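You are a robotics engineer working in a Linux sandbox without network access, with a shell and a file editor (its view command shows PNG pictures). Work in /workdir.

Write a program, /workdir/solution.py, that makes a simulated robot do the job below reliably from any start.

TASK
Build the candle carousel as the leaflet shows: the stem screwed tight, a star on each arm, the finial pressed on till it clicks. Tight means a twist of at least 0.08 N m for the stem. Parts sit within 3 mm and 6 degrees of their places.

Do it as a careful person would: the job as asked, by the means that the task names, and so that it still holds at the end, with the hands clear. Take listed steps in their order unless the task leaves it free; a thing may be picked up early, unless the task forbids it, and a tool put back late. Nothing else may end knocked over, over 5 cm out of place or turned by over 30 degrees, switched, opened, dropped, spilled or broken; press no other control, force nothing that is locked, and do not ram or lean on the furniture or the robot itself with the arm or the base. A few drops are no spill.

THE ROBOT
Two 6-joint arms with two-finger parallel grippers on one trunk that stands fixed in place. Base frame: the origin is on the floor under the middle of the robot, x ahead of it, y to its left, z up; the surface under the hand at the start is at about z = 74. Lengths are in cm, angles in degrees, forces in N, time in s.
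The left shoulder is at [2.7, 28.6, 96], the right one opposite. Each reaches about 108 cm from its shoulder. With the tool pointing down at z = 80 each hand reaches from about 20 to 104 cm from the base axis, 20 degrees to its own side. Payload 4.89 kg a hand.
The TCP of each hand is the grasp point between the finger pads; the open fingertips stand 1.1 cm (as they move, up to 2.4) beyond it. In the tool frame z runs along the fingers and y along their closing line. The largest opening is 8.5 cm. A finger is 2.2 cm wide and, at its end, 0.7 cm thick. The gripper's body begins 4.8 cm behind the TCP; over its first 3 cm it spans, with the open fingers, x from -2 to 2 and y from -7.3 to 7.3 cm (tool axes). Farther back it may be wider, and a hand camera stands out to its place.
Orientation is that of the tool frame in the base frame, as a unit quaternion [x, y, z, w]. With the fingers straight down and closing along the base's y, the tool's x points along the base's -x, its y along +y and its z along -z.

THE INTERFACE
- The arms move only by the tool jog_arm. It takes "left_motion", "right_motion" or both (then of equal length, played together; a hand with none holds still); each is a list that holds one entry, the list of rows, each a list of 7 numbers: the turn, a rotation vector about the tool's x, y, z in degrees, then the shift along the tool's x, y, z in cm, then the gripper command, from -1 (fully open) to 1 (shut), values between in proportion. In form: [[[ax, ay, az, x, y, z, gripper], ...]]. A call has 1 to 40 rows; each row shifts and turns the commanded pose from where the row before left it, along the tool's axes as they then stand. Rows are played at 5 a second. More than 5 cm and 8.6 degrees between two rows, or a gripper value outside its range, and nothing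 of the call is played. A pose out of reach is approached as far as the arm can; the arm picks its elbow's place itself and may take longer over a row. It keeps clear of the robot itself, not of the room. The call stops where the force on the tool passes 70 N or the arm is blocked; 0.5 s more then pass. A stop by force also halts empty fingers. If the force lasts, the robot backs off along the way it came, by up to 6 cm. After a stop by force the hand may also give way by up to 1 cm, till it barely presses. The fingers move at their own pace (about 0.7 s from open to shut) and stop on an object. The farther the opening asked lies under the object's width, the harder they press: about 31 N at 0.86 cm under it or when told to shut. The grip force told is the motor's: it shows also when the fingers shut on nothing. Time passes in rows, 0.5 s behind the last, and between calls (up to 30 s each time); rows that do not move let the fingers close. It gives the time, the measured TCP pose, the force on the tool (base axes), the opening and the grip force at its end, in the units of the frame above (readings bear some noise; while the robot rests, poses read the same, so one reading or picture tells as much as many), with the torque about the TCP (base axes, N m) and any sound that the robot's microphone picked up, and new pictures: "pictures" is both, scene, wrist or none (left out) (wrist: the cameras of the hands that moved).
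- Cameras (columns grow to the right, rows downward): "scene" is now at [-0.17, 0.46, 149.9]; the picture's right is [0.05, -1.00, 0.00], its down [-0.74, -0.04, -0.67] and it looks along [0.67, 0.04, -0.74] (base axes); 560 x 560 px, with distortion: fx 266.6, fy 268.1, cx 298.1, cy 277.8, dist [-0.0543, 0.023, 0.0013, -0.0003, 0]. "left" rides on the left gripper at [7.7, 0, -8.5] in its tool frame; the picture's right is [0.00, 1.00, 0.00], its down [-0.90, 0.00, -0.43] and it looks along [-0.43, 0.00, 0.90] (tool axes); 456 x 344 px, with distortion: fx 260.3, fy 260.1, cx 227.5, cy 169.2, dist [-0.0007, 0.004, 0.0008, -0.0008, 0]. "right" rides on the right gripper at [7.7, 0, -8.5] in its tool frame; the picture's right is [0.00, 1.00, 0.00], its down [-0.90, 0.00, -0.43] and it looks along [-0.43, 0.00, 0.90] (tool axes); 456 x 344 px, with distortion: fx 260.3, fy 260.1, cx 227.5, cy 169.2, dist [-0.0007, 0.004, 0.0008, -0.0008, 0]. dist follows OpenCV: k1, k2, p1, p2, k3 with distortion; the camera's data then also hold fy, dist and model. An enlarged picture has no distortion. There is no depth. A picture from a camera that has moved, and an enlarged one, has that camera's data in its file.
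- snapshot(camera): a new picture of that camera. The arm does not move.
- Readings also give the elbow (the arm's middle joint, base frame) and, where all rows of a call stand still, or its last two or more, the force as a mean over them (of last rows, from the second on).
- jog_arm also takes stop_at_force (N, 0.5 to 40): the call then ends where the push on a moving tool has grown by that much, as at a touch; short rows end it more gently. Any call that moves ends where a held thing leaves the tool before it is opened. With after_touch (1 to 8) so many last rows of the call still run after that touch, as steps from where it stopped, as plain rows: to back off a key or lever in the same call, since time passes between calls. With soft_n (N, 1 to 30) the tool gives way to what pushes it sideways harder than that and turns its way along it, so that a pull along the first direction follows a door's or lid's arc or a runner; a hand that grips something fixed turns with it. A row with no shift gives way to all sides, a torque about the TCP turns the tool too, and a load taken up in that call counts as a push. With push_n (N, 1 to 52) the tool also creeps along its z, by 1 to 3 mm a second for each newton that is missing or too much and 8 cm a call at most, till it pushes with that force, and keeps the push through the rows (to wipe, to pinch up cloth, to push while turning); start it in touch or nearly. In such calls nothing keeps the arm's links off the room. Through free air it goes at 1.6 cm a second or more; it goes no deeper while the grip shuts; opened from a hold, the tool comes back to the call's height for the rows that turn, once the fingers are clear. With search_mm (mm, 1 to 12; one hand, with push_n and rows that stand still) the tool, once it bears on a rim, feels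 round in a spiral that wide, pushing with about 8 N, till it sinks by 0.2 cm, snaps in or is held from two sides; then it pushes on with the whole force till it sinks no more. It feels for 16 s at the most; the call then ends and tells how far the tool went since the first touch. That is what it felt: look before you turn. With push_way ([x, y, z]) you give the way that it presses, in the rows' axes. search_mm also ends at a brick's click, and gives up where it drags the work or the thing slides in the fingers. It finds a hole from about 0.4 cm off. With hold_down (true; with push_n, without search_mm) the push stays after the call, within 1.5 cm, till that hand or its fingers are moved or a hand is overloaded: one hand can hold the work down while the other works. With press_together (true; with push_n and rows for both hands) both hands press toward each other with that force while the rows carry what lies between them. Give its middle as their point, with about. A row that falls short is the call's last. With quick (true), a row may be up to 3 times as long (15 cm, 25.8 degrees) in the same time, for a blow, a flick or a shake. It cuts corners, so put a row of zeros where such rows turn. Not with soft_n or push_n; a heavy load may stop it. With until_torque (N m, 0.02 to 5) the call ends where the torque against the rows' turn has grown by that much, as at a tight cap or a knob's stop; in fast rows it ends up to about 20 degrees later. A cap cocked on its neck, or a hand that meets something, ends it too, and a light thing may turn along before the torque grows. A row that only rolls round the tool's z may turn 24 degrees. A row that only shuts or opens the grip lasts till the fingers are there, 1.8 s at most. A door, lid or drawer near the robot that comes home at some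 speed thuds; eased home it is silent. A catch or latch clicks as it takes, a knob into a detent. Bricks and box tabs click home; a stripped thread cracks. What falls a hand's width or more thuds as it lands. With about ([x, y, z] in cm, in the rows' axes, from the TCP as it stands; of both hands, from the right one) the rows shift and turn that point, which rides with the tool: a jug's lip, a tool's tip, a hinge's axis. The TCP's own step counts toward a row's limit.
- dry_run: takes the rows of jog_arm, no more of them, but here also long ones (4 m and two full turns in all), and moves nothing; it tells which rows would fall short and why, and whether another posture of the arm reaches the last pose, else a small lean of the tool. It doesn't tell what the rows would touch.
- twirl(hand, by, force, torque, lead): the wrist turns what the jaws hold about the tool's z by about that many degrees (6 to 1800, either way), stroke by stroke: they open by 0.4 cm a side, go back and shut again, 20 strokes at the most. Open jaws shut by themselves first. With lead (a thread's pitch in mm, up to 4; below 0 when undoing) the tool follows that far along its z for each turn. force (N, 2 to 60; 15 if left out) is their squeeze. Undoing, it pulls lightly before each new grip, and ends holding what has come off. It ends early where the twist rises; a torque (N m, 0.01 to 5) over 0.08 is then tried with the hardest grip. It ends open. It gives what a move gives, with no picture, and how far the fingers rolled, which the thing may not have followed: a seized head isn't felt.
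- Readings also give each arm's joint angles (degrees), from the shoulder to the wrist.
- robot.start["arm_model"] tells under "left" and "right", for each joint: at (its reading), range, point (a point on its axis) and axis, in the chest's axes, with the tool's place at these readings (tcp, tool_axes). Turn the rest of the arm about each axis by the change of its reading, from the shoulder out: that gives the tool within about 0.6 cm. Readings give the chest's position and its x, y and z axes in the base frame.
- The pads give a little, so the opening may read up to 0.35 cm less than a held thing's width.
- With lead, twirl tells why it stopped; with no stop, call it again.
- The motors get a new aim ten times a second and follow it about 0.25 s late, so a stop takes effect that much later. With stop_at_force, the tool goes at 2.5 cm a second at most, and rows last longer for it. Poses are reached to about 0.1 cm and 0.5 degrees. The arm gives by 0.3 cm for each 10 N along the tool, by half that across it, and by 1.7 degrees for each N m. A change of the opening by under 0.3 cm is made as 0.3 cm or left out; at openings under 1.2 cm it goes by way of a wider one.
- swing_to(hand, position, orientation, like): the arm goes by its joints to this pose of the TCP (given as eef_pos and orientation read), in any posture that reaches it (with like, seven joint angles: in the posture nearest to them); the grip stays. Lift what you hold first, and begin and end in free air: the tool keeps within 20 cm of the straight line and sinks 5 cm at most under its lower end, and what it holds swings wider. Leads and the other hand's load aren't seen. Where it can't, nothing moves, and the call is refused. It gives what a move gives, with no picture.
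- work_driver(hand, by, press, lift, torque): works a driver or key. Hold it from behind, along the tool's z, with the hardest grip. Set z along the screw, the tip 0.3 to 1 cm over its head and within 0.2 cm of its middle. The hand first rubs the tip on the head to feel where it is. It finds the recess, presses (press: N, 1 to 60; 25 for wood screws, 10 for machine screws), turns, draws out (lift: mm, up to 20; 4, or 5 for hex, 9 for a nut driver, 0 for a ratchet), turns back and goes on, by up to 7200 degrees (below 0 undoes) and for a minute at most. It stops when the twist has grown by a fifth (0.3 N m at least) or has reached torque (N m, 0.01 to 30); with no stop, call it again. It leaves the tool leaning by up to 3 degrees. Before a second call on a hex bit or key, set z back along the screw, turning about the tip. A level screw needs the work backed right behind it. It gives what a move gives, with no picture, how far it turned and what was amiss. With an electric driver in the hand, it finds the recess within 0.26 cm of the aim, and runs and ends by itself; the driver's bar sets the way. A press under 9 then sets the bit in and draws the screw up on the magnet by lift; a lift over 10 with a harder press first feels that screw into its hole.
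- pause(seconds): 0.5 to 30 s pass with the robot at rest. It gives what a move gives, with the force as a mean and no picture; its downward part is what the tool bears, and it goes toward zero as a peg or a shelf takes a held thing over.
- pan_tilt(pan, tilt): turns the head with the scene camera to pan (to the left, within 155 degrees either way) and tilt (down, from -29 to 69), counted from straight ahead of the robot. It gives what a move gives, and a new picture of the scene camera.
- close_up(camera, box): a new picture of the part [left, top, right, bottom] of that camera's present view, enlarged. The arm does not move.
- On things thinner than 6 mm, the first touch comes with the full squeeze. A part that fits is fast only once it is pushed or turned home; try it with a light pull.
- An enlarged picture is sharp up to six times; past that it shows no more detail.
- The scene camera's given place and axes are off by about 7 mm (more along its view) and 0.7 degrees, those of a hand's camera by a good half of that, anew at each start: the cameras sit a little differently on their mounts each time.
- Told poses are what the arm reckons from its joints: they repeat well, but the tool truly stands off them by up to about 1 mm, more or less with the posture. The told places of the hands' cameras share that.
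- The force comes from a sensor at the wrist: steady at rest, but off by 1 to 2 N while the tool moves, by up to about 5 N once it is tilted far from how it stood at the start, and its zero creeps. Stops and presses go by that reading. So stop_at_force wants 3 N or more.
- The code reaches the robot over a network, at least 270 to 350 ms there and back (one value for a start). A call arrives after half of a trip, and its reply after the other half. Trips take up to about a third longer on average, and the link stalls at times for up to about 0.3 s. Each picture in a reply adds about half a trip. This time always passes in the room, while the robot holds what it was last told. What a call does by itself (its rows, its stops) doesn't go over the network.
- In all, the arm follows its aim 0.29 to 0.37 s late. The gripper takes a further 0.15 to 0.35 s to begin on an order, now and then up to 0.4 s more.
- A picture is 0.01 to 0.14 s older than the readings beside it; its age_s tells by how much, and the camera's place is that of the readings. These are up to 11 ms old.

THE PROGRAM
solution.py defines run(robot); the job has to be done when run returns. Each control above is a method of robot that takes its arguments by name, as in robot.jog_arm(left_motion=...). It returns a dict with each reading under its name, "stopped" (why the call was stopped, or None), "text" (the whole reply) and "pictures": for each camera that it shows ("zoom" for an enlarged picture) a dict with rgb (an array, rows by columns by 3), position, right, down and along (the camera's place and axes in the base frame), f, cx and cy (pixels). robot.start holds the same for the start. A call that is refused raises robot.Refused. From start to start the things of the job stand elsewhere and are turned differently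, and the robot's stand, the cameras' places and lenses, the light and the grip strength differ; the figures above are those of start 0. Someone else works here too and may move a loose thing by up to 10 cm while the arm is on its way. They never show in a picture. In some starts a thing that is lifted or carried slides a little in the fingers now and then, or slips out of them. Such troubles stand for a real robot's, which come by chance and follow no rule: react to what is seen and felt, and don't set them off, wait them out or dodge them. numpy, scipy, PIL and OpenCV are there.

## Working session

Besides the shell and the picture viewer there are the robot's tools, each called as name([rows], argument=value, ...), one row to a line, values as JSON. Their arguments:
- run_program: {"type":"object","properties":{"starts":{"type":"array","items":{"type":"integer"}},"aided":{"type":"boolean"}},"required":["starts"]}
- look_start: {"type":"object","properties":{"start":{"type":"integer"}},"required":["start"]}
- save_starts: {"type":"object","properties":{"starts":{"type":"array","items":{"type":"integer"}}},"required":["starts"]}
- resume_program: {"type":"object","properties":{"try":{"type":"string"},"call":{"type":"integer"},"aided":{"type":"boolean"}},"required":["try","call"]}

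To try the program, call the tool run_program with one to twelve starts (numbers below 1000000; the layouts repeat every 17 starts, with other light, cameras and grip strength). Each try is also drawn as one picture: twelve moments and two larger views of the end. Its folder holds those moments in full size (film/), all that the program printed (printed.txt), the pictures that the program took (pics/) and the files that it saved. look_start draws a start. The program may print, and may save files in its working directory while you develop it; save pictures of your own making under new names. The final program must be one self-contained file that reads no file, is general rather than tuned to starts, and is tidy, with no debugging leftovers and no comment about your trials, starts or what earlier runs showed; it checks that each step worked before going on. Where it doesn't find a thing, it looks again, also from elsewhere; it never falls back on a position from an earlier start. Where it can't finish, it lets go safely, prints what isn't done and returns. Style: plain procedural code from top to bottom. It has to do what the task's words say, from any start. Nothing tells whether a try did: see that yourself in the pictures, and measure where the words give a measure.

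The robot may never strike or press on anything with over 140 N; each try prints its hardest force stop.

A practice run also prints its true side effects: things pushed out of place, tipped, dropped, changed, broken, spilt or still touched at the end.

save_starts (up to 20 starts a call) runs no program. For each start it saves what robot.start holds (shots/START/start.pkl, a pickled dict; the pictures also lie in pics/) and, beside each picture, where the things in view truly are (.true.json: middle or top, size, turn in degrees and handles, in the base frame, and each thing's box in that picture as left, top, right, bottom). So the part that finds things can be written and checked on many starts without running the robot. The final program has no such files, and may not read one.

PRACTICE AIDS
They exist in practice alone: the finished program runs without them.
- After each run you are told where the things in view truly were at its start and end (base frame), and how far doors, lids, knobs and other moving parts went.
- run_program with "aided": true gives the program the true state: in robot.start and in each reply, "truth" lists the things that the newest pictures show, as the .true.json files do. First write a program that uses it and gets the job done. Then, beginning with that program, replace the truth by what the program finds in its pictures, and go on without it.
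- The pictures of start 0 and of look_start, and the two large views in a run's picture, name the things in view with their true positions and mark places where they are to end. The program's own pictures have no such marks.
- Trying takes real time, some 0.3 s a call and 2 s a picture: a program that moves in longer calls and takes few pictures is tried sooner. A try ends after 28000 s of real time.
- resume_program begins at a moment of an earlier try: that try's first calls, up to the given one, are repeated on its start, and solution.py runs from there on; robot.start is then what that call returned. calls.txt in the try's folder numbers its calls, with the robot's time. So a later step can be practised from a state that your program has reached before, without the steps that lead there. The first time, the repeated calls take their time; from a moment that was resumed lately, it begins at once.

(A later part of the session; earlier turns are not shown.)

```bash
cd /workdir && cat src/50_arms.py src/60_look.py
```

```text
# ---------------------------------------------------------------- moving the arms

DOWN = np.diag([-1.0, 1.0, -1.0])
OPEN = 8.5
UPPER_ARM, FOREARM, TOOL_LENGTH = 42.5, 39.2, 24.2
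SIDE = {"left": 1, "right": -1}
OTHER = {"left": "right", "right": "left"}


def call(control, **arguments):
    try:
        reply = getattr(STATE["robot"], control)(**arguments)
    except STATE["robot"].Refused as refusal:
        raise Setback(f"{control} was refused: {refusal}") from refusal
    if "left_eef_pos" in reply:
        STATE["reading"] = reply
    return reply


def tool(hand):
    reading = STATE["reading"]
    return frame(reading[hand + "_eef_pos"], Rotation.from_quat(reading[hand + "_orientation"]).as_matrix())


def opening(hand):
    return STATE["reading"][hand + "_finger_gap"]


def tool_axes(yaw, lean):
    """Fingers down, leaning forward by lean, with the camera behind them; yaw tells where forward is."""
    return turn([0, 0, yaw]) @ turn([0, -lean, 0]) @ DOWN


def shoulder(hand):
    return np.array([6.0, 42.0 * SIDE[hand], 96.0])


def attitude(hand, pose):
    """The bearing of the arm at a tool pose, and the pitch, side swing and roll of its wrist."""
    wrist = pose[:3, 3] - TOOL_LENGTH * pose[:3, 2] - shoulder(hand)
    bearing = azimuth(wrist) + SIDE[hand] * np.degrees(np.arcsin(13.3 / max(norm(wrist[:2]), 14.0)))
    wrist_turn = Rotation.from_matrix(turn([0, 0, -bearing]) @ pose[:3, :3] @ DOWN)
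    return np.array([bearing, *wrist_turn.as_euler("YXZ", degrees=True)])


def bearing_to(hand, place):
    return attitude(hand, frame(place, DOWN))[0]


def wrist_joint(hand, pose):
    """Where the first two axes of the wrist meet at a tool pose."""
    bearing, pitch, _, _ = attitude(hand, pose)
    return pose[:3, 3] - TOOL_LENGTH * pose[:3, 2] - turn([0, 0, bearing]) @ turn([0, pitch, 0]) @ [10, 0, 0]


def in_reach(hand, pose):
    bearing, _, swing, roll = attitude(hand, pose)
    joint = wrist_joint(hand, pose)
    stretch = np.hypot((joint - shoulder(hand)) @ heading(bearing), joint[2] - shoulder(hand)[2])
    return stretch < 80.3 and joint[2] > TABLE + 10 and abs(swing) < 62 and abs(roll) < 166


def is_steep(pose):
    """Whether a tool pose leans too far for its camera to look down on the work."""
    return pose[2, 2] > -0.8


def way(hand, start, goal, step=4.5):
    """Poses on the straight way to a goal, along which the wrist never rolls through its stop."""
    angles, shift = attitude(hand, start), goal[:3, 3] - start[:3, 3]
    change = attitude(hand, goal) - angles
    count = int(max(1, np.ceil(norm(shift) / step), np.ceil(np.abs(change).sum() / max(2.7, 1.8 * step))))
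    poses = []
    for share in np.arange(1, count + 1) / count:
        bearing, *wrist = angles + share * change
        axes = turn([0, 0, bearing]) @ Rotation.from_euler("YXZ", wrist, degrees=True).as_matrix() @ DOWN
        poses.append(frame(start[:3, 3] + share * shift, axes))
    return poses


def play(hand, poses, **options):
    """Take the tool through these poses; tells whether it got through without being stopped."""
    steps = [inv(before) @ after for before, after in zip([tool(hand)] + poses, poses + poses[-1:])]
    grip = 1 - 2 * STATE["asked"][hand] / OPEN
    rows = [[*map(float, turn_vector(step[:3, :3])), *map(float, step[:3, 3]), grip] for step in steps]
    for row in range(0, len(rows), 40):
        stopped = call("jog_arm", **{hand + "_motion": [rows[row:row + 40]]}, **options)["stopped"]
        check_grip(hand)
        if stopped:
            return False
    return True


def follow(hand, poses, **options):
    make_way(hand, poses[::-2])
    return play(hand, poses, **options)


def move(hand, goal, step=4.5, **options):
    return follow(hand, way(hand, tool(hand), goal, step), **options)


def lift(hand, height, step=2.0):
    return move(hand, shifted(tool(hand), height * UP), step)


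def lower(hand, stages, force=4):
    """Go straight down in stages of (depth, step); tells whether the way ended at a touch."""
    poses = [tool(hand)]
    for depth, step in stages:
        poses += way(hand, poses[-1], shifted(poses[-1], -depth * UP), step) if depth > 0 else []
    return len(poses) > 1 and not follow(hand, poses[1:], stop_at_force=force)


def set_fingers(hand, gap):
    STATE["asked"][hand] = min(gap, OPEN)
    call("jog_arm", **{hand + "_motion": [[[0.0] * 6 + [1 - 2 * STATE["asked"][hand] / OPEN]]]})


def headroom(kind):
    """How far the hand rises from a grip till its fingertips are clear of the part."""
    return PARTS[kind]["shape"]["points"][:, 2].max() - PARTS[kind]["low"] + 1.0


def let_go(hand, set_down=False):
    kind, held = STATE["held"][hand]
    STATE["held"][hand] = None
    if set_down:
        lower(hand, [(tool(hand)[2, 3] - TABLE - 2.7, 0.3)])
    STATE["left at"] = tool(hand) @ held
    set_fingers(hand, STATE["gripped"][hand] + 1.0)
    lift(hand, headroom(kind) + 3.0)


def check_grip(hand):
    """If the load has slipped, set down what the fingers still have of it, and let go."""
    load = STATE["held"][hand]
    if load and opening(hand) < STATE["gripped"][hand] - 0.3:
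        let_go(hand, set_down=opening(hand) > 0.15)
        raise Setback(f"the {load[0]} slipped out of the fingers")


def home_in(hand, goal, point, within):
    """Bring a point of the tool exactly over its place at the goal.

    The big joints move in steps of a millimetre, so the last bit is made up by the wrist."""
    for _ in range(4):
        now = tool(hand)
        miss = carry(goal, point) - carry(now, point)
        if norm(miss) > 0.16 or norm(turn_vector(now[:3, :3].T @ goal[:3, :3])) > 0.8:
            move(hand, goal, 1.0)
        elif norm(miss[:2]) > within:
            joint, (bearing, pitch, _, _) = wrist_joint(hand, now), attitude(hand, now)
            axes = turn([0, 0, bearing]) @ turn([0, pitch, 0])[:, :2]
            levers = np.radians(np.cross(axes.T, carry(now, point) - joint))[:, :2]
            swing = np.clip(np.linalg.lstsq(levers.T, miss[:2], rcond=0.3)[0], -0.6, 0.6)
            follow(hand, [moved(now, frame(joint), [0, 0, 0, *axes @ swing])])
        else:
            return


def hand_body(gap):
    """Balls (x, y, z, radius) in the tool frame that enclose the hand at an opening."""
    tip, half = fingertip(gap), gap / 2
    finger = [(-0.6, half + 0.35, tip - 0.5, 0.55), (0.6, half + 0.35, tip - 0.5, 0.55),
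              (0, half + 0.7, tip - 2.2, 1.2), (0, half + 1.2, tip - 4.6, 1.9), (0, half / 2 + 3.4, -6.5, 2.1)]
    palm = [(0, 0, -10, 4.0), (0, 0, -15, 4.5), (0, 0, -24, 6.5), (4.5, 0, -10.5, 2.5), (8.2, 0, -9.8, 2.8)]
    return np.array(palm + [(x, side * y, z, radius) for x, y, z, radius in finger for side in (-1, 1)])


def arm_body(hand, pose):
    """Balls in the tool frame that enclose the forearm and the wrist at a tool pose."""
    joint, leftward = wrist_joint(hand, pose), heading(attitude(hand, pose)[0] + 90)
    end = joint + 13.3 * SIDE[hand] * leftward
    span = end - shoulder(hand)
    share = 0.5 + (UPPER_ARM ** 2 - FOREARM ** 2) / (2 * span @ span)
    bend = np.sqrt(max(UPPER_ARM ** 2 / (span @ span) - share ** 2, 0))
    elbow = shoulder(hand) + share * span + bend * np.cross(span, leftward)
    centres = np.vstack([np.linspace(elbow, end, 9), np.linspace(end, joint, 4)[1:]])
    return np.pad(carry(inv(pose), centres), ((0, 0), (0, 1)), constant_values=5.5)


def body(hand, pose):
    """Balls in the tool frame that enclose the arm at a tool pose, the hand as it is, and its load."""
    balls = np.vstack([arm_body(hand, pose), hand_body(max(opening(hand), STATE["asked"][hand]))])
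    if STATE["held"][hand] is None:
        return balls
    kind, held = STATE["held"][hand]
    points = extent(kind, held)
    if kind == "stem":
        # Held aslant, its heavy foot sags between the pads.
        levers = norm(carry(pose, points)[:, :2] - carry(pose, 1.8 * UP)[:2], axis=1)
        points = np.vstack([points, points - 0.5 * np.outer(np.maximum(levers - 1.5, 0), pose[2, :3])])
    return np.vstack([balls, np.pad(points, ((0, 0), (0, 1)))])


def carousel():
    """The kinds and poses of the base and of the parts that are on it."""
    if STATE["base"] is None:
        return []
    return [("base", STATE["base"])] + [(kind, STATE["base"] @ seat) for kind, seat in STATE["built"]]


def obstacles(clear_of=None, also=()):
    """The things on the table as drums (x, y, radius, top), save those that enclose clear_of; last the table."""
    drums, known = [], carousel()
    loose = [(kind, pose) for kind, pose in STATE["loose"]
             if kind != "base" or not known or flat_distance(pose[:3, 3], STATE["base"][:3, 3]) > 2]
    for kind, pose in [*loose, *STATE["peg board"], *known, *also]:
        points, middle = extent(kind, pose), middle_of(kind, pose)
        own = [(*middle[:2], norm(points[:, :2] - middle[:2], axis=1).max(), points[:, 2].max())]
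        if kind in ("base", "board"):
            own = [(*carry(pose, (x, y, 0))[:2], radius, pose[2, 3] + top)
                   for x, y, _, radius, _, top in PARTS[kind]["shape"]["solids"]]
        if clear_of is not None and points[:, 2].min() < clear_of[2] + 3:
            margin = 1.8 if kind == "post" else 0
            own = [drum for drum in own if flat_distance(drum, clear_of) > drum[2] + margin or drum[3] < clear_of[2]]
        drums += own
    return np.array(drums + [(0, 0, 1000, TABLE)])


def clearance(pose, balls, drums):
    """The least gap between balls that ride with the tool and the drums."""
    centres, radii = carry(pose, balls[:, :3])[:, None], balls[:, 3:]
    beside = norm(centres[..., :2] - drums[:, :2], axis=2) - drums[:, 2]
    above = centres[..., 2] - drums[:, 3]
    outside = np.hypot(np.maximum(beside, 0), np.maximum(above, 0))
    return float(np.min(outside - radii, initial=np.inf))


def make_way(hand, poses):
    """Send the other hand aside if this arm would come near it at these tool poses."""
    other = OTHER[hand]
    aside, theirs = frame((56, 52 * SIDE[other], 108), DOWN), body(other, tool(other))
    for pose in poses if flat_distance(tool(other)[:3, 3], aside[:3, 3]) > 2 else ():
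        mine = body(hand, pose)
        apart = norm(carry(pose, mine[:, :3])[:, None] - carry(tool(other), theirs[:, :3]), axis=2)
        if np.min(apart - mine[:, 3:] - theirs[:, 3]) < 3:
            STATE["asked"][other] = OPEN
            play(other, route(other, aside)[::-3][::-1])
            return


def route(hand, goal, also=()):
    """Poses on a way to a goal that rises over what is in the way. A load stays low for as long as it can."""
    start, drums, loaded = tool(hand), obstacles(also=also), STATE["held"][hand] is not None
    line, levels = [start] + way(hand, start, goal, 1.5), []
    for pose in line:
        raised = shifted(pose, min(start[2, 3] - pose[2, 3], 0) * UP) if loaded else pose
        while raised[2, 3] < 116 and clearance(raised, body(hand, raised), drums) < 1.5:
            raised = shifted(raised, 0.5 * UP)
        levels.append(raised[2, 3])
    levels = [max(levels[max(k - 1, 0):k + 2]) for k in range(len(line))]
    levels = np.minimum(np.maximum.accumulate(levels), np.maximum.accumulate(levels[::-1])[::-1])
    corners = [start] + [shifted(pose, (level - pose[2, 3]) * UP) for pose, level in zip(line, levels)] + [goal]
    return [pose for before, after in zip(corners, corners[1:]) for pose in way(hand, before, after, 1.5)]


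def travel(hand, goal, gap=None, also=()):
    """Go to a goal in free air: slowly with a load, else with the fingers going to a gap on the way."""
    if STATE["at work"] == OTHER[hand]:
        park(OTHER[hand])
    STATE["at work"], loaded = hand, STATE["held"][hand] is not None
    if gap is not None and not loaded:
        STATE["asked"][hand] = min(gap, OPEN)
    poses = route(hand, goal, also)
    if not follow(hand, poses if loaded else poses[::-3][::-1]) or norm(tool(hand)[:3, 3] - goal[:3, 3]) > 1.0:
        raise Setback(f"the {hand} hand did not get where it was sent")


def lookouts(hand):
    """Poses from which a hand overlooks the table; it waits at the first."""
    places = [(70, 29, 109, -4, 9), (74, 12, 106, 0, 5), (62, 36, 104, -10, 15), (84, 26, 101, 0, 10)]
    return [frame((x, SIDE[hand] * y, z), tool_axes(SIDE[hand] * yaw, lean)) for x, y, z, yaw, lean in places]


def park(hand):
    travel(hand, lookouts(hand)[0], OPEN)
    STATE["at work"] = None


# ---------------------------------------------------------------- looking with the hand cameras

LOOKS_ALONG = np.array([-0.43, 0.0, 0.903])
NOMINAL_MOUNT = frame((7.7, 0, -8.5), np.column_stack([(0, 1, 0), (-0.903, 0, -0.43), LOOKS_ALONG]))
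SEEN, PLAINLY_SEEN = 0.35, 0.48


def finger_boxes(gap):
    """Boxes in the tool frame that enclose the fingers."""
    tip, half = fingertip(gap), gap / 2
    finger = [((-1.1, half + 0.04, tip - 3.8), (1.12, half + 0.7, tip + 0.02)),
              ((-0.9, half + 0.6, tip - 4.0), (0.9, half + 1.7, tip - 0.8)),
              ((-2.0, half + 0.04, -12.0), (2.0, half + 3.2, tip - 3.8))]
    return [np.multiply(box, [1, side, 1]) for box in finger for side in (-1, 1)]


def close_up(hand, camera, points, margin):
    """An enlarged view of some points, with a margin round them, from a hand's camera at this pose."""
    wide = STATE["robot"].start["pictures"][hand]
    size = np.array(wide["rgb"].shape[1::-1])
    pixels = project({"camera": camera, "f": wide["f"], "middle": np.array([wide["cx"], wide["cy"]])}, points)
    pad = margin * wide["f"] / norm(np.mean(points, axis=0) - camera[:3, 3])
    low, high = np.clip(pixels.min(axis=0) - pad, 0, size), np.clip(pixels.max(axis=0) + pad, 0, size)
    half = size / 2 * max(1 / 6, *((high - low) / size))
    middle = np.clip((low + high) / 2, half, size - half)
    box = [float(edge) for edge in np.round([*(middle - half), *(middle + half)], 1)]
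    return make_view(call("close_up", camera=hand, box=box)["pictures"]["zoom"], camera)


def calibrate(hand):
    """Find how a camera really sits on its hand, from where it sees the open finger pads."""
    pads = [pad_shape(opening(hand), side) for side in (-1, 1)]
    wide = make_view(call("snapshot", camera=hand)["pictures"][hand], NOMINAL_MOUNT)
    slack = [1, 1, 1, 0.5, 0.5, 0.5]
    guesses = [frame(depth * LOOKS_ALONG) for depth in spread(1.5, 0.15)]
    rough, _ = match(join(*pads), wide, guesses, 1.6, slack, np.eye(4), tries=6)
    pairs = [(pad, close_up(hand, NOMINAL_MOUNT, carry(rough, pad["points"]), 0.3)) for pad in pads]
    fits = [refine(pairs, frame(rough[:3, 3] + depth * LOOKS_ALONG), np.eye(4), slack) for depth in spread(0.12, 0.06)]
    scores = [min(support(pad, fit, view) for pad, view in pairs) for fit in fits]
    STATE["mount"][hand] = inv(fits[np.argmax(scores)]) @ NOMINAL_MOUNT
    return max(scores) > 0.45


def look(hand, points, margin):
    """An enlarged view of some points that knows what the fingers hide."""
    view = close_up(hand, tool(hand) @ STATE["mount"][hand], points, margin)
    view["boxes"] = [(tool(hand), finger_boxes(opening(hand)))]
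    return view


def viewpoint(hand, place, distance, swing=0, also=()):
    """A pose in reach and in free air from which the hand's camera looks at a place."""
    drums = obstacles(also=also)
    for farther, aside, back, lean in product((0, 12), spread(40, 20), range(0, 12, 3), (10, 20, 30, 40)):
        axes = tool_axes(bearing_to(hand, place) + swing + aside, lean)
        pose = frame(place - axes @ (NOMINAL_MOUNT[:3, 3] + (distance + farther + back) * LOOKS_ALONG), axes)
        if in_reach(hand, pose) and clearance(pose, body(hand, pose), drums) > 1.5:
            return pose
    raise Setback(f"the {hand} hand cannot get a view of the place")


def face(hand, place, distance=17):
    """Bring a hand's camera to bear on a place, unless the hand is over it already."""
    if is_steep(tool(hand)) or flat_distance(tool(hand)[:3, 3], place) > 6:
        travel(hand, viewpoint(hand, place, distance))


def overlook(hand):
    view = make_view(call("snapshot", camera=hand)["pictures"][hand], tool(hand) @ STATE["mount"][hand])
    return {**view, "colours": colours(view), "charts": {}}


def survey(views):
    """Spot the things on the table in the views of both hands."""
    built, allowed = [kind for kind, _ in STATE["built"]], table_top(views)
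    STATE["loose"] = []
    for kind, count, yaws in (("stand", 1, range(90, 270, 4)), ("base", 1, [0]), ("tea light", 3, [0]),
                              ("fan", 1, [0]), ("stem", 1, [0]), ("crown", 1, range(0, 120, 6)), ("finial", 1, [0])):
        for _ in range(count - built.count(kind)):
            pose = spot(views, patterns()[kind], yaws, allowed)
            if pose is None:
                break
            found = [(kind, pose)] if kind != "stand" else board(pose, 22) + [
                (name, pose @ frame((0, y, 0))) for name in ("post", "star") for y in (7, 0, -7)]
            for name, place in found:
                STATE["loose"].append((name, shifted(place, PARTS[name]["rest"] * UP)))
                paint_out(views, extent(*STATE["loose"][-1]))
            for name, place in carousel() if kind == "base" else ():
                paint_out(views, extent(name, place) + pose[:3, 3] - STATE["base"][:3, 3])
    ends = [pose[:3, 3] for kind, pose in STATE["loose"] if kind in ("stem", "fan")]
    if len(ends) == 2 and abs(flat_distance(*ends) - 22) < 2:
        STATE["peg board"] = board(upright([*np.mean(ends, axis=0)[:2], TABLE], azimuth(ends[1] - ends[0]) + 90), 27)


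def overview():
    """Park both hands and take their views of the table."""
    for hand in HANDS:
        park(hand)
    return [overlook(hand) for hand in HANDS]


def begin_step():
    """Survey the table, and keep the views to tell later what has changed."""
    STATE.update({"views before": overview(), "taken": [], "mishaps": [], "left at": None})
    survey(STATE["views before"])


def sightings(hand, kind):
    """Where things of a kind have been spotted. When these are used up, look again, also from elsewhere."""
    for lookout in [None] + lookouts(hand):
        if lookout is not None:
            travel(hand, lookout, OPEN)
            survey([overlook(either) for either in HANDS])
        yield from [pose for name, pose in STATE["loose"] if name == kind]


def forget(pose):
    STATE["loose"] = [thing for thing in STATE["loose"] if thing[1] is not pose]


def screens(hand, kind, pose):
    """The solids that may hide a part: those of the carousel and of the hand's load, but not its own."""
    things = carousel()
    if STATE["held"][hand]:
        things.append((STATE["held"][hand][0], tool(hand) @ STATE["held"][hand][1]))
    things = [thing for thing in things if thing[0] != kind or norm(thing[1][:3, 3] - pose[:3, 3]) > 1.5]
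    return [(place, PARTS[name]["shape"]["solids"] + PARTS[name].get("shade", [])) for name, place in things]


def look_at(hand, kind, pose, margin):
    """An enlarged view of a part that knows what hides it."""
    return {**look(hand, extent(kind, pose), margin), "screens": screens(hand, kind, pose)}


def slack_of(kind, pose, tilt):
    """How far a measured part may be off the guess, in upright axes."""
    if is_lying(pose):
        return [2, 2, 0.15, tilt, tilt, 5]
    return [2, 2, 0.15, tilt, tilt, 5 if PARTS[kind]["period"] else 0]


def sight(hand, kind, guess, reach, spin=0.0, tilt=0.3, least=SEEN):
    """Measure a part that is within reach of a guess, spun and tilted by up to so much; None if it isn't there."""
    yaws = spread(spin if is_lying(guess) else min(spin, PARTS[kind]["period"] / 2), 4)
    view = look_at(hand, kind, guess, reach + (1.0 if kind == "star" else 0.4))
    away = heading(azimuth(guess[:3, 3] - view["camera"][:3, 3]))
    guesses = [moved(guess @ frame(axes=turn([0, tip, 0])), frame(guess[:3, 3]), [*step * away, 0, 0, yaw])
               for yaw in yaws for step in spread(reach, 0.6) for tip in spread(tilt if kind == "star" else 0, 2)]
    pose, score = match(PARTS[kind]["shape"], view, guesses, reach, slack_of(kind, guess, tilt))
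    return pose if score > least else None


def measure_load(hand):
    """Measure how the part lies in the fingers now, since it may have slid; returns its pose."""
    kind, held = STATE["held"][hand]
    part, pose = PARTS[kind], tool(hand) @ held
    askew = kind == "stem" and is_steep(inv(held))
    view = {**look_at(hand, kind, pose, 0.9), "searched": askew}
    about = upright(carry(inv(held), (fingertip(part["width"]) - 1) * UP) * UP, azimuth(held[1, :3]) - 90)
    swing, tip = (6, 32) if askew else (0, 20)
    turns = product(spread(swing, 2), spread(tip, 4), spread(12 if part["period"] else 0, 4))
    guesses = [moved(pose, pose @ about, [0, 0, -drop, *angles]) for angles in turns for drop in (0, 0.4)]
    slack = np.array([1, 0.05, 1, 2 if askew else 1, 10, 4 if part["period"] else 0])
    fit = match(part["shape"], view, guesses, 0.9, slack, about)
    if kind in ("stem", "star", "finial"):
        # One camera tells the distance of a slim part poorly, so that is kept unless another fits clearly better.
        ray = carry(inv(pose @ about), view["camera"][:3, 3])
        slack[2 if abs(ray[2]) > 1.4 * abs(ray[0]) else 0] = 0.003
        kept = match(part["shape"], view, guesses, 0.9, slack, about)
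        fit = fit if fit[1] > kept[1] + 0.1 else kept
    if fit[1] < SEEN:
        raise Setback(f"the {kind} can't be made out in the fingers")
    STATE["held"][hand] = (kind, inv(tool(hand)) @ fit[0])
    return fit[0]


def seat_of(kind):
    """Where a part that has been put on sits, in the frame of the base; None before that."""
    return next((seat for name, seat in STATE["built"] if name == kind), None)


def note_seat(kind, seat):
    """Note where a part on the base sits now; the stars go round with the crown."""
    change, riders = seat @ inv(seat_of(kind)), ("crown", "star") if kind == "crown" else (kind,)
    STATE["built"] = [(name, change @ old if name in riders else old) for name, old in STATE["built"]]


def measure_base(hand):
    """Measure the base again, together with the stem once that is tight; tells whether it is still there."""
    pose = sight(hand, "base", STATE["base"], 0.6, spin=4, tilt=0.1)
    if pose is None:
        return False
    STATE["base"] = pose
    if STATE["tight"]:
        stem = pose @ seat_of("stem")
        stem = refine([(PARTS["stem"]["shape"], look_at(hand, "stem", stem, 0.6))], stem, stem,
                      [0.02, 0.02, 0.02, 0.2, 0.2, 0], reaches=(3, 2, 1.2, 1.2))
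        STATE["base"] = stem @ inv(seat_of("stem"))
    return True


def measure_crown(hand):
    """Measure the crown on the stem, where it spins and rocks freely; tells whether it is still there."""
    pose = sight(hand, "crown", STATE["base"] @ seat_of("crown"), 0.5, spin=60, tilt=3)
    if pose is not None:
        note_seat("crown", inv(STATE["base"]) @ pose)
    return pose is not None


def find_base(hand):
    """Find the base, wherever it has been moved to."""
    yaw = 0 if STATE["base"] is None else yaw_of(STATE["base"])
    for guess in sightings(hand, "base"):
        forget(guess)
        STATE["base"] = upright(guess[:3, 3], yaw)
        travel(hand, viewpoint(hand, guess[:3, 3], 24))
        pose = sight(hand, "base", STATE["base"], 1.8, spin=60, tilt=0.1)
        if pose is not None:
            STATE["base"] = pose
            return
    raise Setback("the base was not found")
```

```bash
cd /workdir && cat src/65_stray.py
```

```text
# ---------------------------------------------------------------- finding parts that got away


def table_room(also_free=False):
    """For each cell how far the bare table reached all round it at the start of the step."""
    free = bare_table(STATE["views before"]) | also_free
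    return CELL * cv2.distanceTransform(free.astype(np.uint8), cv2.DIST_L2, 5)


def changed_places(views):
    """The places where these views differ from those at the start of the step, the plainest first."""
    total, near = np.zeros(CHART.shape[:2], np.float32), np.ones((3, 3), np.uint8)
    cells = np.dstack([CHART, np.full(total.shape, TABLE + 0.8)])
    explained = [(kind, pose) for kind, pose in STATE["taken"] + carousel() if kind != "base" and not is_lying(pose)]
    for before, now in zip(STATE["views before"], views):
        old, new = (np.log(sample(cv2.GaussianBlur(view["rgb"], (0, 0), 1.0), project(view, cells)) + 8)
                    for view in (before, now))
        old, new = (colour - 0.6 * colour.mean(axis=2, keepdims=True) for colour in (old, new))
        change = norm(np.maximum(0, np.maximum(new - cv2.dilate(old, near), cv2.erode(old, near) - new)), axis=2)
        unexplained = np.pad(np.ones(np.subtract(now["rgb"].shape[:2], 8), np.float32), 4)
        for kind, pose in explained:
            blank(unexplained, project(now, extent(kind, pose)))
        total = np.maximum(total, change * sample(unexplained, project(now, cells)))
    total, places = cv2.GaussianBlur(np.clip(total - 0.04, 0, 0.3), (0, 0), 2.5) * (cells[..., 0] < 103), []
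    while len(places) < 5 and total.max() > 0.01:
        place = cells[np.unravel_index(np.argmax(total), total.shape)]
        total[norm(cells - place, axis=2) < 4.5] = 0
        places.append(place)
    return places


def resting_poses(kind, place):
    """Poses in which a part may rest on the table with its middle over a place."""
    shape, period, poses = PARTS[kind]["shape"], PARTS[kind]["period"], []
    for tip in PARTS[kind]["lies"]:
        yaws = range(0, 360, 10 if period else 5) if tip else [0]
        for yaw, roll in product(yaws, range(0, period or 1, 30 if tip else 8)):
            axes = turn([0, 0, yaw]) @ turn([0, tip, 0]) @ turn([0, 0, roll])
            lowest = (shape["points"] @ axes[2]).min()
            poses.append(frame([*(place - axes @ shape["middle"])[:2], TABLE - lowest], axes))
    return poses


def recognise(shape, view, poses, reach):
    """The best fit of a shape that lies about as in one of many poses, and its support."""
    ray = carry(poses[0], shape["middle"]) - view["camera"][:3, 3]
    ray /= norm(ray)
    searched, turns = {**view, "searched": True}, np.vstack([np.zeros(3), np.eye(3), -np.eye(3)])
    depths = np.linspace(-2.4, 0.9, np.clip(1200 // len(poses), 3, 10))
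    guesses, likely = [shifted(pose, depth * ray) for pose in poses for depth in depths], []
    for angle, slide in ((12, reach), (8, 1.0), (5, 1.0), (3, 1.0)):
        slides = sorted(((*best_slide(shape, guess, searched, slide), guess) for guess in guesses), key=first)
        poses = [shifted(guess, shift) for _, shift, guess in slides[-2 * angle:]]
        guesses = [moved(pose, frame(carry(pose, shape["middle"])), [*depth * angle * ray, *angle * axis])
                   for pose in poses for axis in turns for depth in (0, -0.08, 0.08)]
        likely += poses
    fits = [match(shape, either, likely[::-1], reach / 2, [2, 2, 2, 6, 6, 5], tries=12)[0]
            for either in (view, searched)]
    pose = max(fits, key=lambda fit: support(shape, fit, view) + 3 * support(shape, fit, searched))
    return pose, support(shape, pose, view)


def search_place(hand, kind, place):
    """Look at a place from two sides for a part that lies there anyhow; returns its pose or None."""
    shape, reach = PARTS[kind]["shape"], 5.0 if kind in ("stem", "crown", "fan") else 3.0
    travel(hand, viewpoint(hand, place, 14 + 2 * reach), OPEN)
    poses = resting_poses(kind, place)
    view = {**look(hand, np.vstack([extent(kind, pose) for pose in poses]), reach),
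            "screens": screens(hand, kind, poses[0])}
    pose, score = recognise(shape, view, poses, reach)
    if score < SEEN or any(name == kind and norm((inv(other) @ pose)[:3, 3]) < 1.5 for name, other in carousel()):
        return None
    views, fits = [], [pose]
    for swing in (-35, 35):
        also = [(kind, fits[-1])]
        travel(hand, viewpoint(hand, middle_of(kind, fits[-1]), 12 + reach, swing, also), also=also)
        views.append(look_at(hand, kind, fits[-1], reach / 2))
        fits.append(recognise(shape, views[-1], fits[-1:], reach / 2)[0])
    for view in views:
        fits.append(match(shape, view, fits[-1:], 1.0, [1, 1, 1, 4, 4, 5])[0])
    pose = triangulate(shape, views, fits[-2:])
    together = min(support(shape, pose, view) for view in views)
    apart = min(support(shape, fit, view) for fit, view in zip(fits[-2:], views))
    return pose if together > SEEN or apart > PLAINLY_SEEN else None


def hands_for(kind, place):
    """The hands that can work at a place, first the one that is better placed for a part there."""
    hands = sorted(HANDS, key=lambda hand: -SIDE[hand] * place[1] - 16 * (hand == PARTS[kind]["hand"]))
    return [hand for hand in hands if SIDE[hand] * place[1] > -20]


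def retrieve(kind, goal):
    """Look for a part that has got away: on its seat, where it was taken, and wherever the table has changed."""
    views = overview()
    last, places, guesses = STATE["left at"], changed_places(views), [goal]
    survey(views)
    STATE["loose"] = [thing for thing in STATE["loose"] if thing[0] != kind or kind in ("tea light", "star")]
    if last is not None:
        places.append(np.array([*last[:2, 3], TABLE + 0.8]))
        guesses += [pose for _, pose in STATE["taken"][-1:] if not is_lying(pose)]
        guesses = [guess for guess in guesses if flat_distance(guess[:3, 3], last[:3, 3]) < 6]
    for guess in guesses:
        hand = hands_for(kind, guess[:3, 3])[0]
        swing = wrap(yaw_of(guess) + 180 - bearing_to(hand, guess[:3, 3])) if kind == "star" else 0
        travel(hand, viewpoint(hand, middle_of(kind, guess), 17, np.clip(swing, -120, 120)))
        pose = sight(hand, kind, guess, 1.0, spin=180, tilt=4, least=PLAINLY_SEEN)
        if pose is not None:
            return pose
    for place in places:
        with suppress(Setback):
            pose = search_place(hands_for(kind, place)[0], kind, place)
            if pose is not None:
                return pose
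    return None
```

```bash
cd /workdir && cat src/70_handle.py src/80_job.py
```

```text
# ---------------------------------------------------------------- taking and placing parts

# How much wider than a part the fingers open for it.
SPARE = 1.5

# How far aside of, below and above its seat a part may seem to be when it is in it.
LEEWAY = {"tea light": (0.5, 0.3, 0.42), "star": (0.45, 0.6, 0.45), "finial": (0.45, 0.3, 0.6)}


def grip_pose(width, low, yaw, lean, beyond=None):
    """The tool's pose when it grips the z axis of a frame, with the pads' lowest corner at the height low.

    The pads are centred on that axis, or end at the distance beyond past it."""
    sine, cosine = abs(np.sin(np.radians(lean))), np.cos(np.radians(lean))
    ahead = 1.2 * sine * cosine if beyond is None else beyond - 0.6 + 0.6 * sine - 0.5 * cosine
    tip = np.sign(lean) * ahead * heading(yaw) + (low + 0.6 - 0.6 * cosine + 0.7 * sine) * UP
    axes = tool_axes(yaw, lean)
    return frame(tip - fingertip(width) * axes[:, 2], axes)


def grasps(kind, pose, leans):
    """The grips on a part in its own frame, each with a cost. One that lies is taken from its top's side."""
    width, low = PARTS[kind]["width"], PARTS[kind]["low"]
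    if not is_lying(pose):
        yaws = range(160, 201, 10) if kind == "star" else range(0, 360, 15)
        return [(rank / 4, grip_pose(width, low, yaw, lean)) for rank, lean in enumerate(leans) for yaw in yaws]
    downward, levels = azimuth(-pose[2, :3]), (6.0, 7.0, 8.0) if kind == "stem" else (low,)
    return [(abs(lean - 55) / 20 - beyond + (level - levels[0]) / 2,
             grip_pose(width, level, downward + 90 - 90 * side, side * lean, beyond))
            for level, lean, side, beyond in product(levels, range(25, 81, 5), (1, -1), (0.8, 0.65, 0.5, 0.35))]


def surroundings(kind, pose):
    """The obstacles round a part, and last the level that it rests on."""
    drums = obstacles(middle_of(kind, pose))
    if is_lying(pose):
        drums[-1, 3] = max(TABLE, extent(kind, pose)[:, 2].min() - 0.05)
    return drums


def strain(hand, grip, width, rise, drums):
    """How awkward a tool pose is; infinite if the hand has no room there, or no reach to rise from it."""
    if not (in_reach(hand, grip) and in_reach(hand, shifted(grip, rise * UP))):
        return np.inf
    opened, shut = hand_body(width + SPARE), hand_body(width)
    if clearance(grip, np.vstack([opened, shut]), drums) < 0.07 or clearance(grip, arm_body(hand, grip), drums) < 1:
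        return np.inf
    room = clearance(grip, opened, drums[drums[:, 3] > carry(grip, (0, 0, fingertip(width + SPARE)))[2]])
    misses = sum(norm((grip - missed)[:3] * [4, 4, 4, 1]) < 3 for missed in STATE["missed grips"])
    return abs(attitude(hand, grip)[3]) / 90 + 2 * max(0, 1.5 - room) + 8 * max(0, 0.5 - room) + 2 * misses


def part_strain(hand, kind, grip, drums):
    return strain(hand, grip, PARTS[kind]["width"], max(headroom(kind), PARTS[kind]["entry"]) + 3.5, drums)


def turn_off(kind, pose, goal):
    """By how much a part is turned away from how it should face."""
    return wrap(yaw_of(pose) - yaw_of(goal), PARTS[kind].get("pitch", 360)) if PARTS[kind]["period"] else 0.0


def seatings(kind, goal):
    """The poses in which a part can be put on at its goal. If need be, a star goes on facing sideways."""
    return [spun(goal, yaw) for yaw in (spread(105, 15) if kind == "star" else range(0, 360, PARTS[kind]["pitch"]))]


def easiest(hand, kind, places, grasp):
    """The least strain of a grip at any of these turns of one place, and that turn's index."""
    drums, offs = obstacles(places[0][:3, 3]), [abs(turn_off(kind, place, places[0])) for place in places]
    return min((part_strain(hand, kind, place @ grasp, drums) + (5 + off / 90 if off > 1 else 0), index)
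               for index, (place, off) in enumerate(zip(places, offs)))


def choose_grasp(hand, kind, pose, places=(), leans=(15, 20, 10, 25, 5, 30, 0, 35)):
    """The grip that suits a part both where it is and at one of the places where it is to go, or None."""
    drums, best = surroundings(kind, pose), (np.inf, None)
    options = [(cost + part_strain(hand, kind, pose @ grasp, drums), grasp)
               for cost, grasp in grasps(kind, pose, leans)]
    for cost, grasp in sorted(options, key=first):
        if cost < best[0]:
            best = min(best, (cost + (easiest(hand, kind, places, grasp)[0] if places else 0), grasp), key=first)
    return best[1]


def choose_hand(kind, pose, goal):
    """The hand that can take a part to its goal, and its grip; None for both if neither can."""
    for hand in hands_for(kind, middle_of(kind, pose)):
        grasp = choose_grasp(hand, kind, pose, seatings(kind, goal))
        if grasp is not None:
            return hand, grasp
    return None, None


def find(kind):
    """Go over a part that waits to be used and measure it; returns its pose or None."""
    for guess in sightings(PARTS[kind]["hand"], kind):
        for hand in hands_for(kind, middle_of(kind, guess)):
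            grasp = choose_grasp(hand, kind, guess)
            if grasp is not None:
                travel(hand, shifted(guess @ grasp, (headroom(kind) + 3.5) * UP), PARTS[kind]["width"] + SPARE)
                pose = sight(hand, kind, guess, 1.4, spin=60 if kind == "fan" else 16)
                forget(guess)
                if pose is None and STATE["mishaps"] and kind != "star":
                    pose = search_place(hand, kind, middle_of(kind, guess))
                if pose is not None:
                    return pose
                break
    return None


def locate(kind, goal):
    """The pose of the next part of a kind. One that has just got away goes first."""
    pose = None if STATE["left at"] is None else retrieve(kind, goal)
    if pose is None:
        pose = find(kind)
    if pose is None and STATE["left at"] is None:
        pose = retrieve(kind, goal)
    if pose is None:
        raise Setback(f"the {kind} was not found")
    return pose


def take_hold(hand, kind, pose, grasp, width=None):
    """Bring the fingers round a part, see that it is still there, and close them on it."""
    width, STATE["left at"] = width or PARTS[kind]["width"], pose
    if grasp is None:
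        raise Setback(f"no grip on the {kind} is in reach")
    travel(hand, shifted(pose @ grasp, headroom(kind) * UP), width + SPARE, also=[(kind, pose)])
    seen = sight(hand, kind, pose, 0.6, spin=4) if move(hand, pose @ grasp, 0.5, stop_at_force=5) else None
    if seen is not None:
        if is_lying(pose):
            seen[2, 3] = max(seen[2, 3], pose[2, 3] - 0.05)
        home_in(hand, seen @ grasp, (0, 0, fingertip(width)), 0.08)
        held = inv(tool(hand)) @ seen
        set_fingers(hand, 0)
        if -0.45 < opening(hand) - width < 0.3:
            STATE["held"][hand], STATE["gripped"][hand] = (kind, held), opening(hand)
            return
        set_fingers(hand, width + SPARE)
    STATE["missed grips"].append(pose @ grasp)
    lift(hand, headroom(kind) + 2)
    raise Setback(f"the {kind} was not where the fingers came down")


def any_grip(hand, kind, pose):
    """The easiest grip from above on a lying part, and the width that it spans."""
    drums, options = surroundings(kind, pose), [(np.inf, None, None)]
    for point, yaw, width, drawback in SPANS.get(kind, ()):
        span = upright(carry(pose, point), azimuth(pose[:3, 2]) + yaw)
        depths = [depth for depth in (span[2, 3] - drums[-1, 3] - 0.2, 0.5, 0.3) if depth > 0.2]
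        for depth, flip, lean, aside in product(depths, (0, 180), spread(45, 15), spread(0.7, 0.7)):
            grip = span @ frame((aside, 0, 0)) @ grip_pose(width, -depth, flip, lean)
            cost = drawback + abs(lean) / 45 + abs(aside) - 2 * min(depth, 0.7)
            options.append((cost + strain(hand, grip, width, 5, drums), inv(pose) @ grip, width))
    return min(options, key=first)[1:]


def lay_out(kind, pose, goal):
    """If it can be done, lay a part down in a free place, turned so that it can be taken; returns its pose."""
    middle, drums, free = middle_of(kind, pose), obstacles(), CHART[::5, ::5][table_room()[::5, ::5] > 5]
    balls, drop = np.pad(PARTS[kind]["shape"]["points"], ((0, 0), (0, 1))), TABLE - extent(kind, pose)[:, 2].min()
    for hand in hands_for(kind, middle):
        grasp, width = any_grip(hand, kind, pose)
        places = [] if grasp is None else sorted(free, key=lambda place: flat_distance(place, (70, 22 * SIDE[hand])))
        for place, yaw in product(places[:60], spread(180, 45)):
            there = moved(pose, frame(middle), [*(place - middle[:2]), drop, 0, 0, yaw])
            if (clearance(there, balls, drums[:-1]) > 3 and in_reach(hand, there @ grasp)
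                    and choose_grasp(hand, kind, there, seatings(kind, goal)) is not None):
                take_hold(hand, kind, pose, grasp, width)
                travel(hand, shifted(there @ grasp, 1.6 * UP))
                let_go(hand, set_down=True)
                return search_place(hand, kind, middle_of(kind, there))
    return pose


def pick_up(kind, pose, goal):
    """Take a part with a hand and a grip that suit its goal, and draw it off what it rests on."""
    hand, grasp = choose_hand(kind, pose, goal)
    if hand is None and is_lying(pose):
        pose = lay_out(kind, pose, goal)
        if pose is None:
            raise Setback(f"the {kind} did not stay where it was laid")
        hand, grasp = choose_hand(kind, pose, goal)
    if hand is None:
        # Others of its kind go first then, which makes room.
        STATE["left at"] = None
        STATE["loose"].append((kind, pose))
        raise Setback(f"no grip on the {kind} is in reach")
    STATE["taken"].append((kind, pose))
    take_hold(hand, kind, pose, grasp)
    height = extent(kind, pose)[:, 2].min() - TABLE
    lift(hand, 1.7 if height < 0.6 else 2.6 if height < 6 else PARTS[kind]["entry"] + 1, 0.6)
    if kind == "star" and not is_lying(pose):
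        move(hand, shifted(tool(hand), 3 * pose[:3, 0]), 1.5)


def put_back(hand):
    """Set the held part down where it was taken."""
    grip = STATE["taken"][-1][1] @ inv(STATE["held"][hand][1])
    travel(hand, shifted(grip, 3 * UP))
    let_go(hand, set_down=True)
    STATE["missed grips"].append(grip)


def is_seated(kind, pose, goal):
    """Whether a part is at its goal, leaving its turn about the upright aside."""
    aside, below, above = LEEWAY.get(kind, (0.3, 0.3, 0.3))
    return (flat_distance(pose[:3, 3], goal[:3, 3]) < aside and -below < pose[2, 3] - goal[2, 3] < above
            and tilt_of(pose) < (7 if kind == "star" else 5.5))


def turn_back(hand, place, off):
    """Undo a turn of the held part about the upright through a place, as far as the wrist can, and let go."""
    poses = []
    for angle in np.linspace(0, off, 3 + int(abs(off) / 3))[1:] if abs(off) > 1.5 else ():
        turned = moved(tool(hand), frame(place), [0, 0, 0, 0, 0, -angle])
        if abs(attitude(hand, turned)[3]) > 170:
            break
        poses.append(turned)
    follow(hand, poses)
    let_go(hand)


def leave_facing(hand, goal):
    """Turn the held part on its pin till it faces as its goal does, and let go."""
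    kind, held = STATE["held"][hand]
    pose = tool(hand) @ held
    turn_back(hand, pose[:3, 3], turn_off(kind, pose, goal))


def measure_seat(hand, over):
    """From about over a seat, measure what the held part is to go onto; tells whether that is still there."""
    kind, poses = STATE["held"][hand][0], [over]
    if kind == "star":
        poses = [shifted(over @ frame((0, side, 0)), 1.5 * UP) for side in (-4.5, 4.5, -3, 3)]
    poses = [pose for pose in poses if in_reach(hand, pose) and not is_steep(pose)]
    if poses:
        travel(hand, min(poses[:2], key=lambda pose: norm(pose[:3, 3] - tool(hand)[:3, 3])))
    else:
        travel(hand, viewpoint(hand, carry(STATE["base"], (11.6 if kind == "star" else 3) * UP), 20))
    return measure_crown(hand) if kind == "star" else measure_base(hand)


def slide_on(hand, goal):
    """Lower the held part, a little harder if it binds on the way; tells whether that ended at a touch."""
    kind, held = STATE["held"][hand]
    entry, beyond = PARTS[kind]["entry"], 0.7 if kind == "star" else 0.4
    touched = lower(hand, [(0.8, 0.13), (entry - 0.7, 0.35), (min(entry - 0.4, 0.3) + beyond, 0.1)])
    for force in (6, 9):
        height = (tool(hand) @ held)[2, 3] - goal[2, 3]
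        if 0.25 < height < entry - 0.7:
            touched = lower(hand, [(height - 0.3, 0.25), (0.3 + beyond, 0.1)], force)
    return touched


def put_on(hand, seat):
    """Put the held part on its seat and let go. If it catches, try a little to each side."""
    kind = STATE["held"][hand][0]
    entry = PARTS[kind]["entry"]
    for nudge in ((0, 0), (-0.1, 0), (0.1, 0), (0, 0.1), (0, -0.1), (0, 0), (-0.24, 0), (0.24, 0)):
        grasp = inv(STATE["held"][hand][1])
        cost, index = easiest(hand, kind, seatings(kind, seat()), grasp)
        if cost == np.inf:
            put_back(hand)
            raise Setback(f"the seat of the {kind} is out of reach with this grip")
        if not measure_seat(hand, shifted(seatings(kind, seat())[index], (entry + 3.5) * UP) @ grasp):
            find_base(hand)
            continue
        goal = seatings(kind, seat())[index]
        if is_steep(goal @ grasp):
            travel(hand, shifted(goal, (entry + 5) * UP) @ grasp)
        measure_load(hand)
        held = STATE["held"][hand][1]
        start = shifted(goal @ inv(held), [0, 0, entry + 0.4])
        start = shifted(start, turn([0, 0, azimuth(start[:3, 1]) + 90]) @ [*nudge, 0])
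        if kind == "star" or is_steep(start):
            move(hand, shifted(start, 3.5 * UP), 1.5)
        if move(hand, start, 0.5, stop_at_force=5):
            home_in(hand, start, held[:3, 3], 0.03)
            touched = slide_on(hand, goal)
            pose = measure_load(hand)
            if touched and is_seated(kind, pose, goal) and pose[2, 3] < goal[2, 3] + 0.42:
                leave_facing(hand, goal)
                return
        lift(hand, entry + 2, 1.0)
    raise Setback(f"the {kind} would not go on")


def true_up(hand, kind, seat):
    """See that a part sits on its seat and turn it there if it faces wrong; returns its pose."""
    facing = STATE["left at"] if kind == "star" else seat()
    for attempt in range(6):
        face(hand, middle_of(kind, seat()))
        if kind == "star":
            measure_crown(hand)
        goal = seat()
        pose = sight(hand, kind, upright(goal[:3, 3], yaw_of(facing)), 0.6, spin=24 if kind == "star" else 60, tilt=4)
        if pose is None or not is_seated(kind, pose, goal):
            raise Setback(f"the {kind} does not sit in its place")
        off = turn_off(kind, pose, goal)
        if abs(off) < 3 or attempt > 2 and abs(off) < 5:
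            return pose
        places = [spun(pose, -share * off) for share in (1, 0.7, 0.4, 0.1)]
        take_hold(hand, kind, pose, choose_grasp(hand, kind, pose, places))
        measure_load(hand)
        leave_facing(hand, goal)
        facing = STATE["left at"]
    raise Setback(f"the {kind} would not stay turned as it should")


# ---------------------------------------------------------------- the steps of the leaflet

WORK_SPOT = np.array([71.0, -2.0])


def with_retries(step, *arguments):
    """Do a step; after a setback do it again."""
    for attempt in range(6):
        try:
            return step(*arguments)
        except Setback as trouble:
            print(f"Setback: {trouble}.")
            STATE["mishaps"] += [tool(hand)[:3, 3] for hand in HANDS]
            if attempt == 5:
                raise


def free_spot():
    """The place nearest to the work spot to which the base can be slid in a straight line."""
    start = STATE["base"][:2, 3]
    room = table_room(also_free=norm(CHART - start, axis=2) < 9.0)
    places = CHART[room > 8.3]
    for place in places[np.argsort(norm(places - WORK_SPOT, axis=1))]:
        cells = np.round((np.linspace(start, place, 30) - CHART[0, 0]) / CELL).astype(int)
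        if room[cells[:, 0], cells[:, 1]].min() > 8.0:
            return place
    return start


def bring_base():
    """Slide the base, by its stud, to where both hands can work on it from above."""
    hand = "right"
    begin_step()
    find_base(hand)
    start = STATE["base"]
    goal = upright([*free_spot(), start[2, 3]], yaw_of(start))
    if flat_distance(start[:3, 3], goal[:3, 3]) < 3:
        return
    take_hold(hand, "base", start, choose_grasp(hand, "base", start, [goal], leans=(20, 15, 25, 30, 35)))
    raised = shifted(tool(hand), 0.55 * UP)
    over = shifted(raised, goal[:3, 3] - start[:3, 3])
    follow(hand, way(hand, tool(hand), raised, 0.2) + way(hand, raised, over, 1.2)
           + way(hand, over, shifted(over, -0.55 * UP), 0.2))
    let_go(hand)
    STATE["base"] = upright([*STATE["left at"][:2, 3], start[2, 3]], yaw_of(start))
    pose = sight(hand, "base", STATE["base"], 1.0, spin=60, tilt=0.1)
    if pose is None or flat_distance(pose[:3, 3], goal[:3, 3]) > 3:
        raise Setback("the base did not come along")
    STATE["base"] = pose


def install(kind, seat):
    """Fetch a part, put it on and see that it sits; seat() tells where that is by the latest measure."""
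    if not any(STATE["held"].values()):
        STATE["left at"] = pose = locate(kind, seat())
        if not is_seated(kind, pose, seat()):
            pick_up(kind, pose, seat())
    hand = STATE["at work"]
    if STATE["held"][hand]:
        put_on(hand, seat)
    pose = true_up(hand, kind, seat)
    STATE["built"].append((kind, inv(STATE["base"]) @ (pose if PARTS[kind]["period"] else seat())))
    STATE["left at"] = None


def pin_seat(number):
    """The seat of a star, under the tip of a pin of the crown as that stands now."""
    pin = seat_of("crown") @ PINS[number]
    return STATE["base"] @ upright([*carry(pin, 1.2 * UP)[:2], 11.92], yaw_of(pin))


def crown_seat():
    return STATE["base"] @ upright(11.6 * UP, 60)


def fan_seat():
    return STATE["base"] @ upright(13.4 * UP, yaw_of(seat_of("crown")))


def screw_stem():
    hand = "left"
    face(hand, carry(STATE["base"], 6 * UP), 22)
    if not measure_base(hand):
        find_base(hand)
    stem = STATE["base"] @ seat_of("stem")
    take_hold(hand, "stem", stem, choose_grasp(hand, "stem", stem, leans=[0]))
    for _ in range(4):
        reason = call("twirl", hand=hand, by=1440, force=15, torque=0.15, lead=1.0)["stopped"]
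        if reason:
            break
    let_go(hand)
    if not reason or "torque asked for" not in reason:
        raise Setback("the stem did not tighten")
    note_seat("stem", frame(1.6 * UP))
    measure_base(hand)
    true_up(hand, "stem", lambda: STATE["base"] @ seat_of("stem"))
    STATE["tight"] = True


def crown_turn(hand):
    """Look at the crown; returns by how much it has spun from its place."""
    travel(hand, viewpoint(hand, crown_seat()[:3, 3], 17))
    if not measure_base(hand):
        find_base(hand)
    if not measure_crown(hand):
        raise Setback("the crown is not on the stem")
    return turn_off("crown", STATE["base"] @ seat_of("crown"), crown_seat())


def true_crown():
    """If the crown has spun, turn it back by the nearest star."""
    hand = "right"
    for _ in range(4):
        off = crown_turn(hand)
        if abs(off) < 3:
            return
        star = min((pose for kind, pose in carousel() if kind == "star"), key=lambda pose: pose[0, 3])
        take_hold(hand, "star", star, choose_grasp(hand, "star", star))
        turn_back(hand, STATE["base"][:3, 3], off)
    raise Setback("the crown would not stay turned as it should")


def refit(kind, seat):
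    """See to the oldest part of a kind on the carousel anew, wherever it may be now."""
    del STATE["built"][[name for name, _ in STATE["built"]].index(kind)]
    STATE["left at"] = seat()
    with_retries(install, kind, seat)


def go_over():
    """If something went wrong near the carousel during this step, put right what may have been knocked."""
    nearest = min((flat_distance(place, STATE["base"][:3, 3]) for place in STATE["mishaps"]), default=np.inf)
    if seat_of("crown") is None and nearest < 23:
        for cup in CUPS:
            refit("tea light", lambda: STATE["base"] @ cup)
    elif nearest < 12:
        with_retries(crown_turn, "right")
        for number in range(3):
            refit("star", lambda: pin_seat(number))
        with_retries(true_crown)
        if seat_of("fan") is not None:
            refit("fan", fan_seat)


def press_finial():
    """Press the finial home with the shut fingertips."""
    hand = "right"
    for force in (22, 28, 34):
        face(hand, carry(STATE["base"], 12 * UP), 20)
        if not measure_base(hand):
            find_base(hand)
        tip = carry(STATE["base"] @ seat_of("finial"), 2.6 * UP)
        axes = tool_axes(bearing_to(hand, tip), 0)
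        over = frame(tip + axes @ (0, 0.35, -fingertip(0) - 0.6), axes)
        travel(hand, shifted(over, 2 * UP), 0)
        home_in(hand, over, (0, 0, fingertip(0)), 0.08)
        lower(hand, [(0.5, 0.15), (0.5 + 0.04 * force, 0.08)], force)
        clicked = "snap" in STATE["reading"]["text"]
        lift(hand, 4)
        if clicked:
            return
    raise Setback("the finial did not click")


def ready_camera(hand):
    for lookout in lookouts(hand):
        travel(hand, lookout, OPEN)
        if calibrate(hand):
            return
    raise Setback(f"the {hand} camera can't make out its own fingers")


def get_ready():
    for hand in HANDS:
        with_retries(ready_camera, hand)
        park(hand)


def place_base():
    with_retries(bring_base)


def place_tea_lights():
    begin_step()
    for cup in CUPS:
        with_retries(install, "tea light", lambda: STATE["base"] @ cup)
    go_over()
    if flat_distance(STATE["base"][:3, 3], WORK_SPOT) > 4:
        place_base()


def place_stem():
    begin_step()
    with_retries(install, "stem", lambda: STATE["base"] @ frame(1.9 * UP))
    with_retries(screw_stem)
    go_over()


def place_crown():
    begin_step()
    with_retries(install, "crown", crown_seat)


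def hang_stars():
    begin_step()
    for number in range(3):
        with_retries(install, "star", lambda: pin_seat(number))
    go_over()
    with_retries(true_crown)


def place_fan():
    begin_step()
    with_retries(install, "fan", fan_seat)
    go_over()


def place_finial():
    begin_step()
    with_retries(install, "finial", lambda: STATE["base"] @ frame(16.0 * UP))
    with_retries(press_finial)
    go_over()


def clear_hands():
    """Put back what the hands hold and take them out of the way."""
    for hand in HANDS:
        try:
            if STATE["held"][hand] and STATE["taken"]:
                put_back(hand)
            if STATE["held"][hand]:
                let_go(hand, set_down=True)
            park(hand)
        except Setback as trouble:
            print(f"The {hand} hand stays where it is: {trouble}.")


def run(robot):
    STATE.clear()
    STATE.update({
        "robot": robot,
        "reading": robot.start,                 # the latest readings
        "mount": {},                            # each camera's pose in its tool frame
        "asked": dict.fromkeys(HANDS, OPEN),    # the opening that each hand was told
        "held": dict.fromkeys(HANDS),           # each hand's load: its kind and its pose in the tool frame
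        "gripped": {},                          # each hand's opening when it took that load
        "at work": None,                        # the hand that is not parked
        "loose": [],                            # kinds and poses of the things that wait on the table
        "peg board": [],                        # the board on which stem, crown and fan wait
        "base": None,                           # the pose of the base
        "built": [],                            # kinds and poses of the parts on the base, in its frame
        "tight": False,                         # whether the stem has been screwed tight
        "missed grips": [],                     # tool poses at which a grip did not work out
        "views before": [],                     # the views of the table at the start of this step
        "taken": [],                            # kinds and poses of the parts reached for in this step
        "mishaps": [],                          # where the hands were at the setbacks of this step
        "left at": None,                        # where the part in work was last known to be
    })
    steps = [("getting ready", get_ready), ("the base", place_base), ("the tea lights", place_tea_lights),
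             ("the stem", place_stem), ("the crown", place_crown), ("the stars", hang_stars),
             ("the fan", place_fan), ("the finial", place_finial)]
    try:
        while steps:
            steps[0][1]()
            steps.pop(0)
        print("The carousel is built.")
    except Setback:
        print("Not done:", ", ".join(name for name, _ in steps))
    clear_hands()
```

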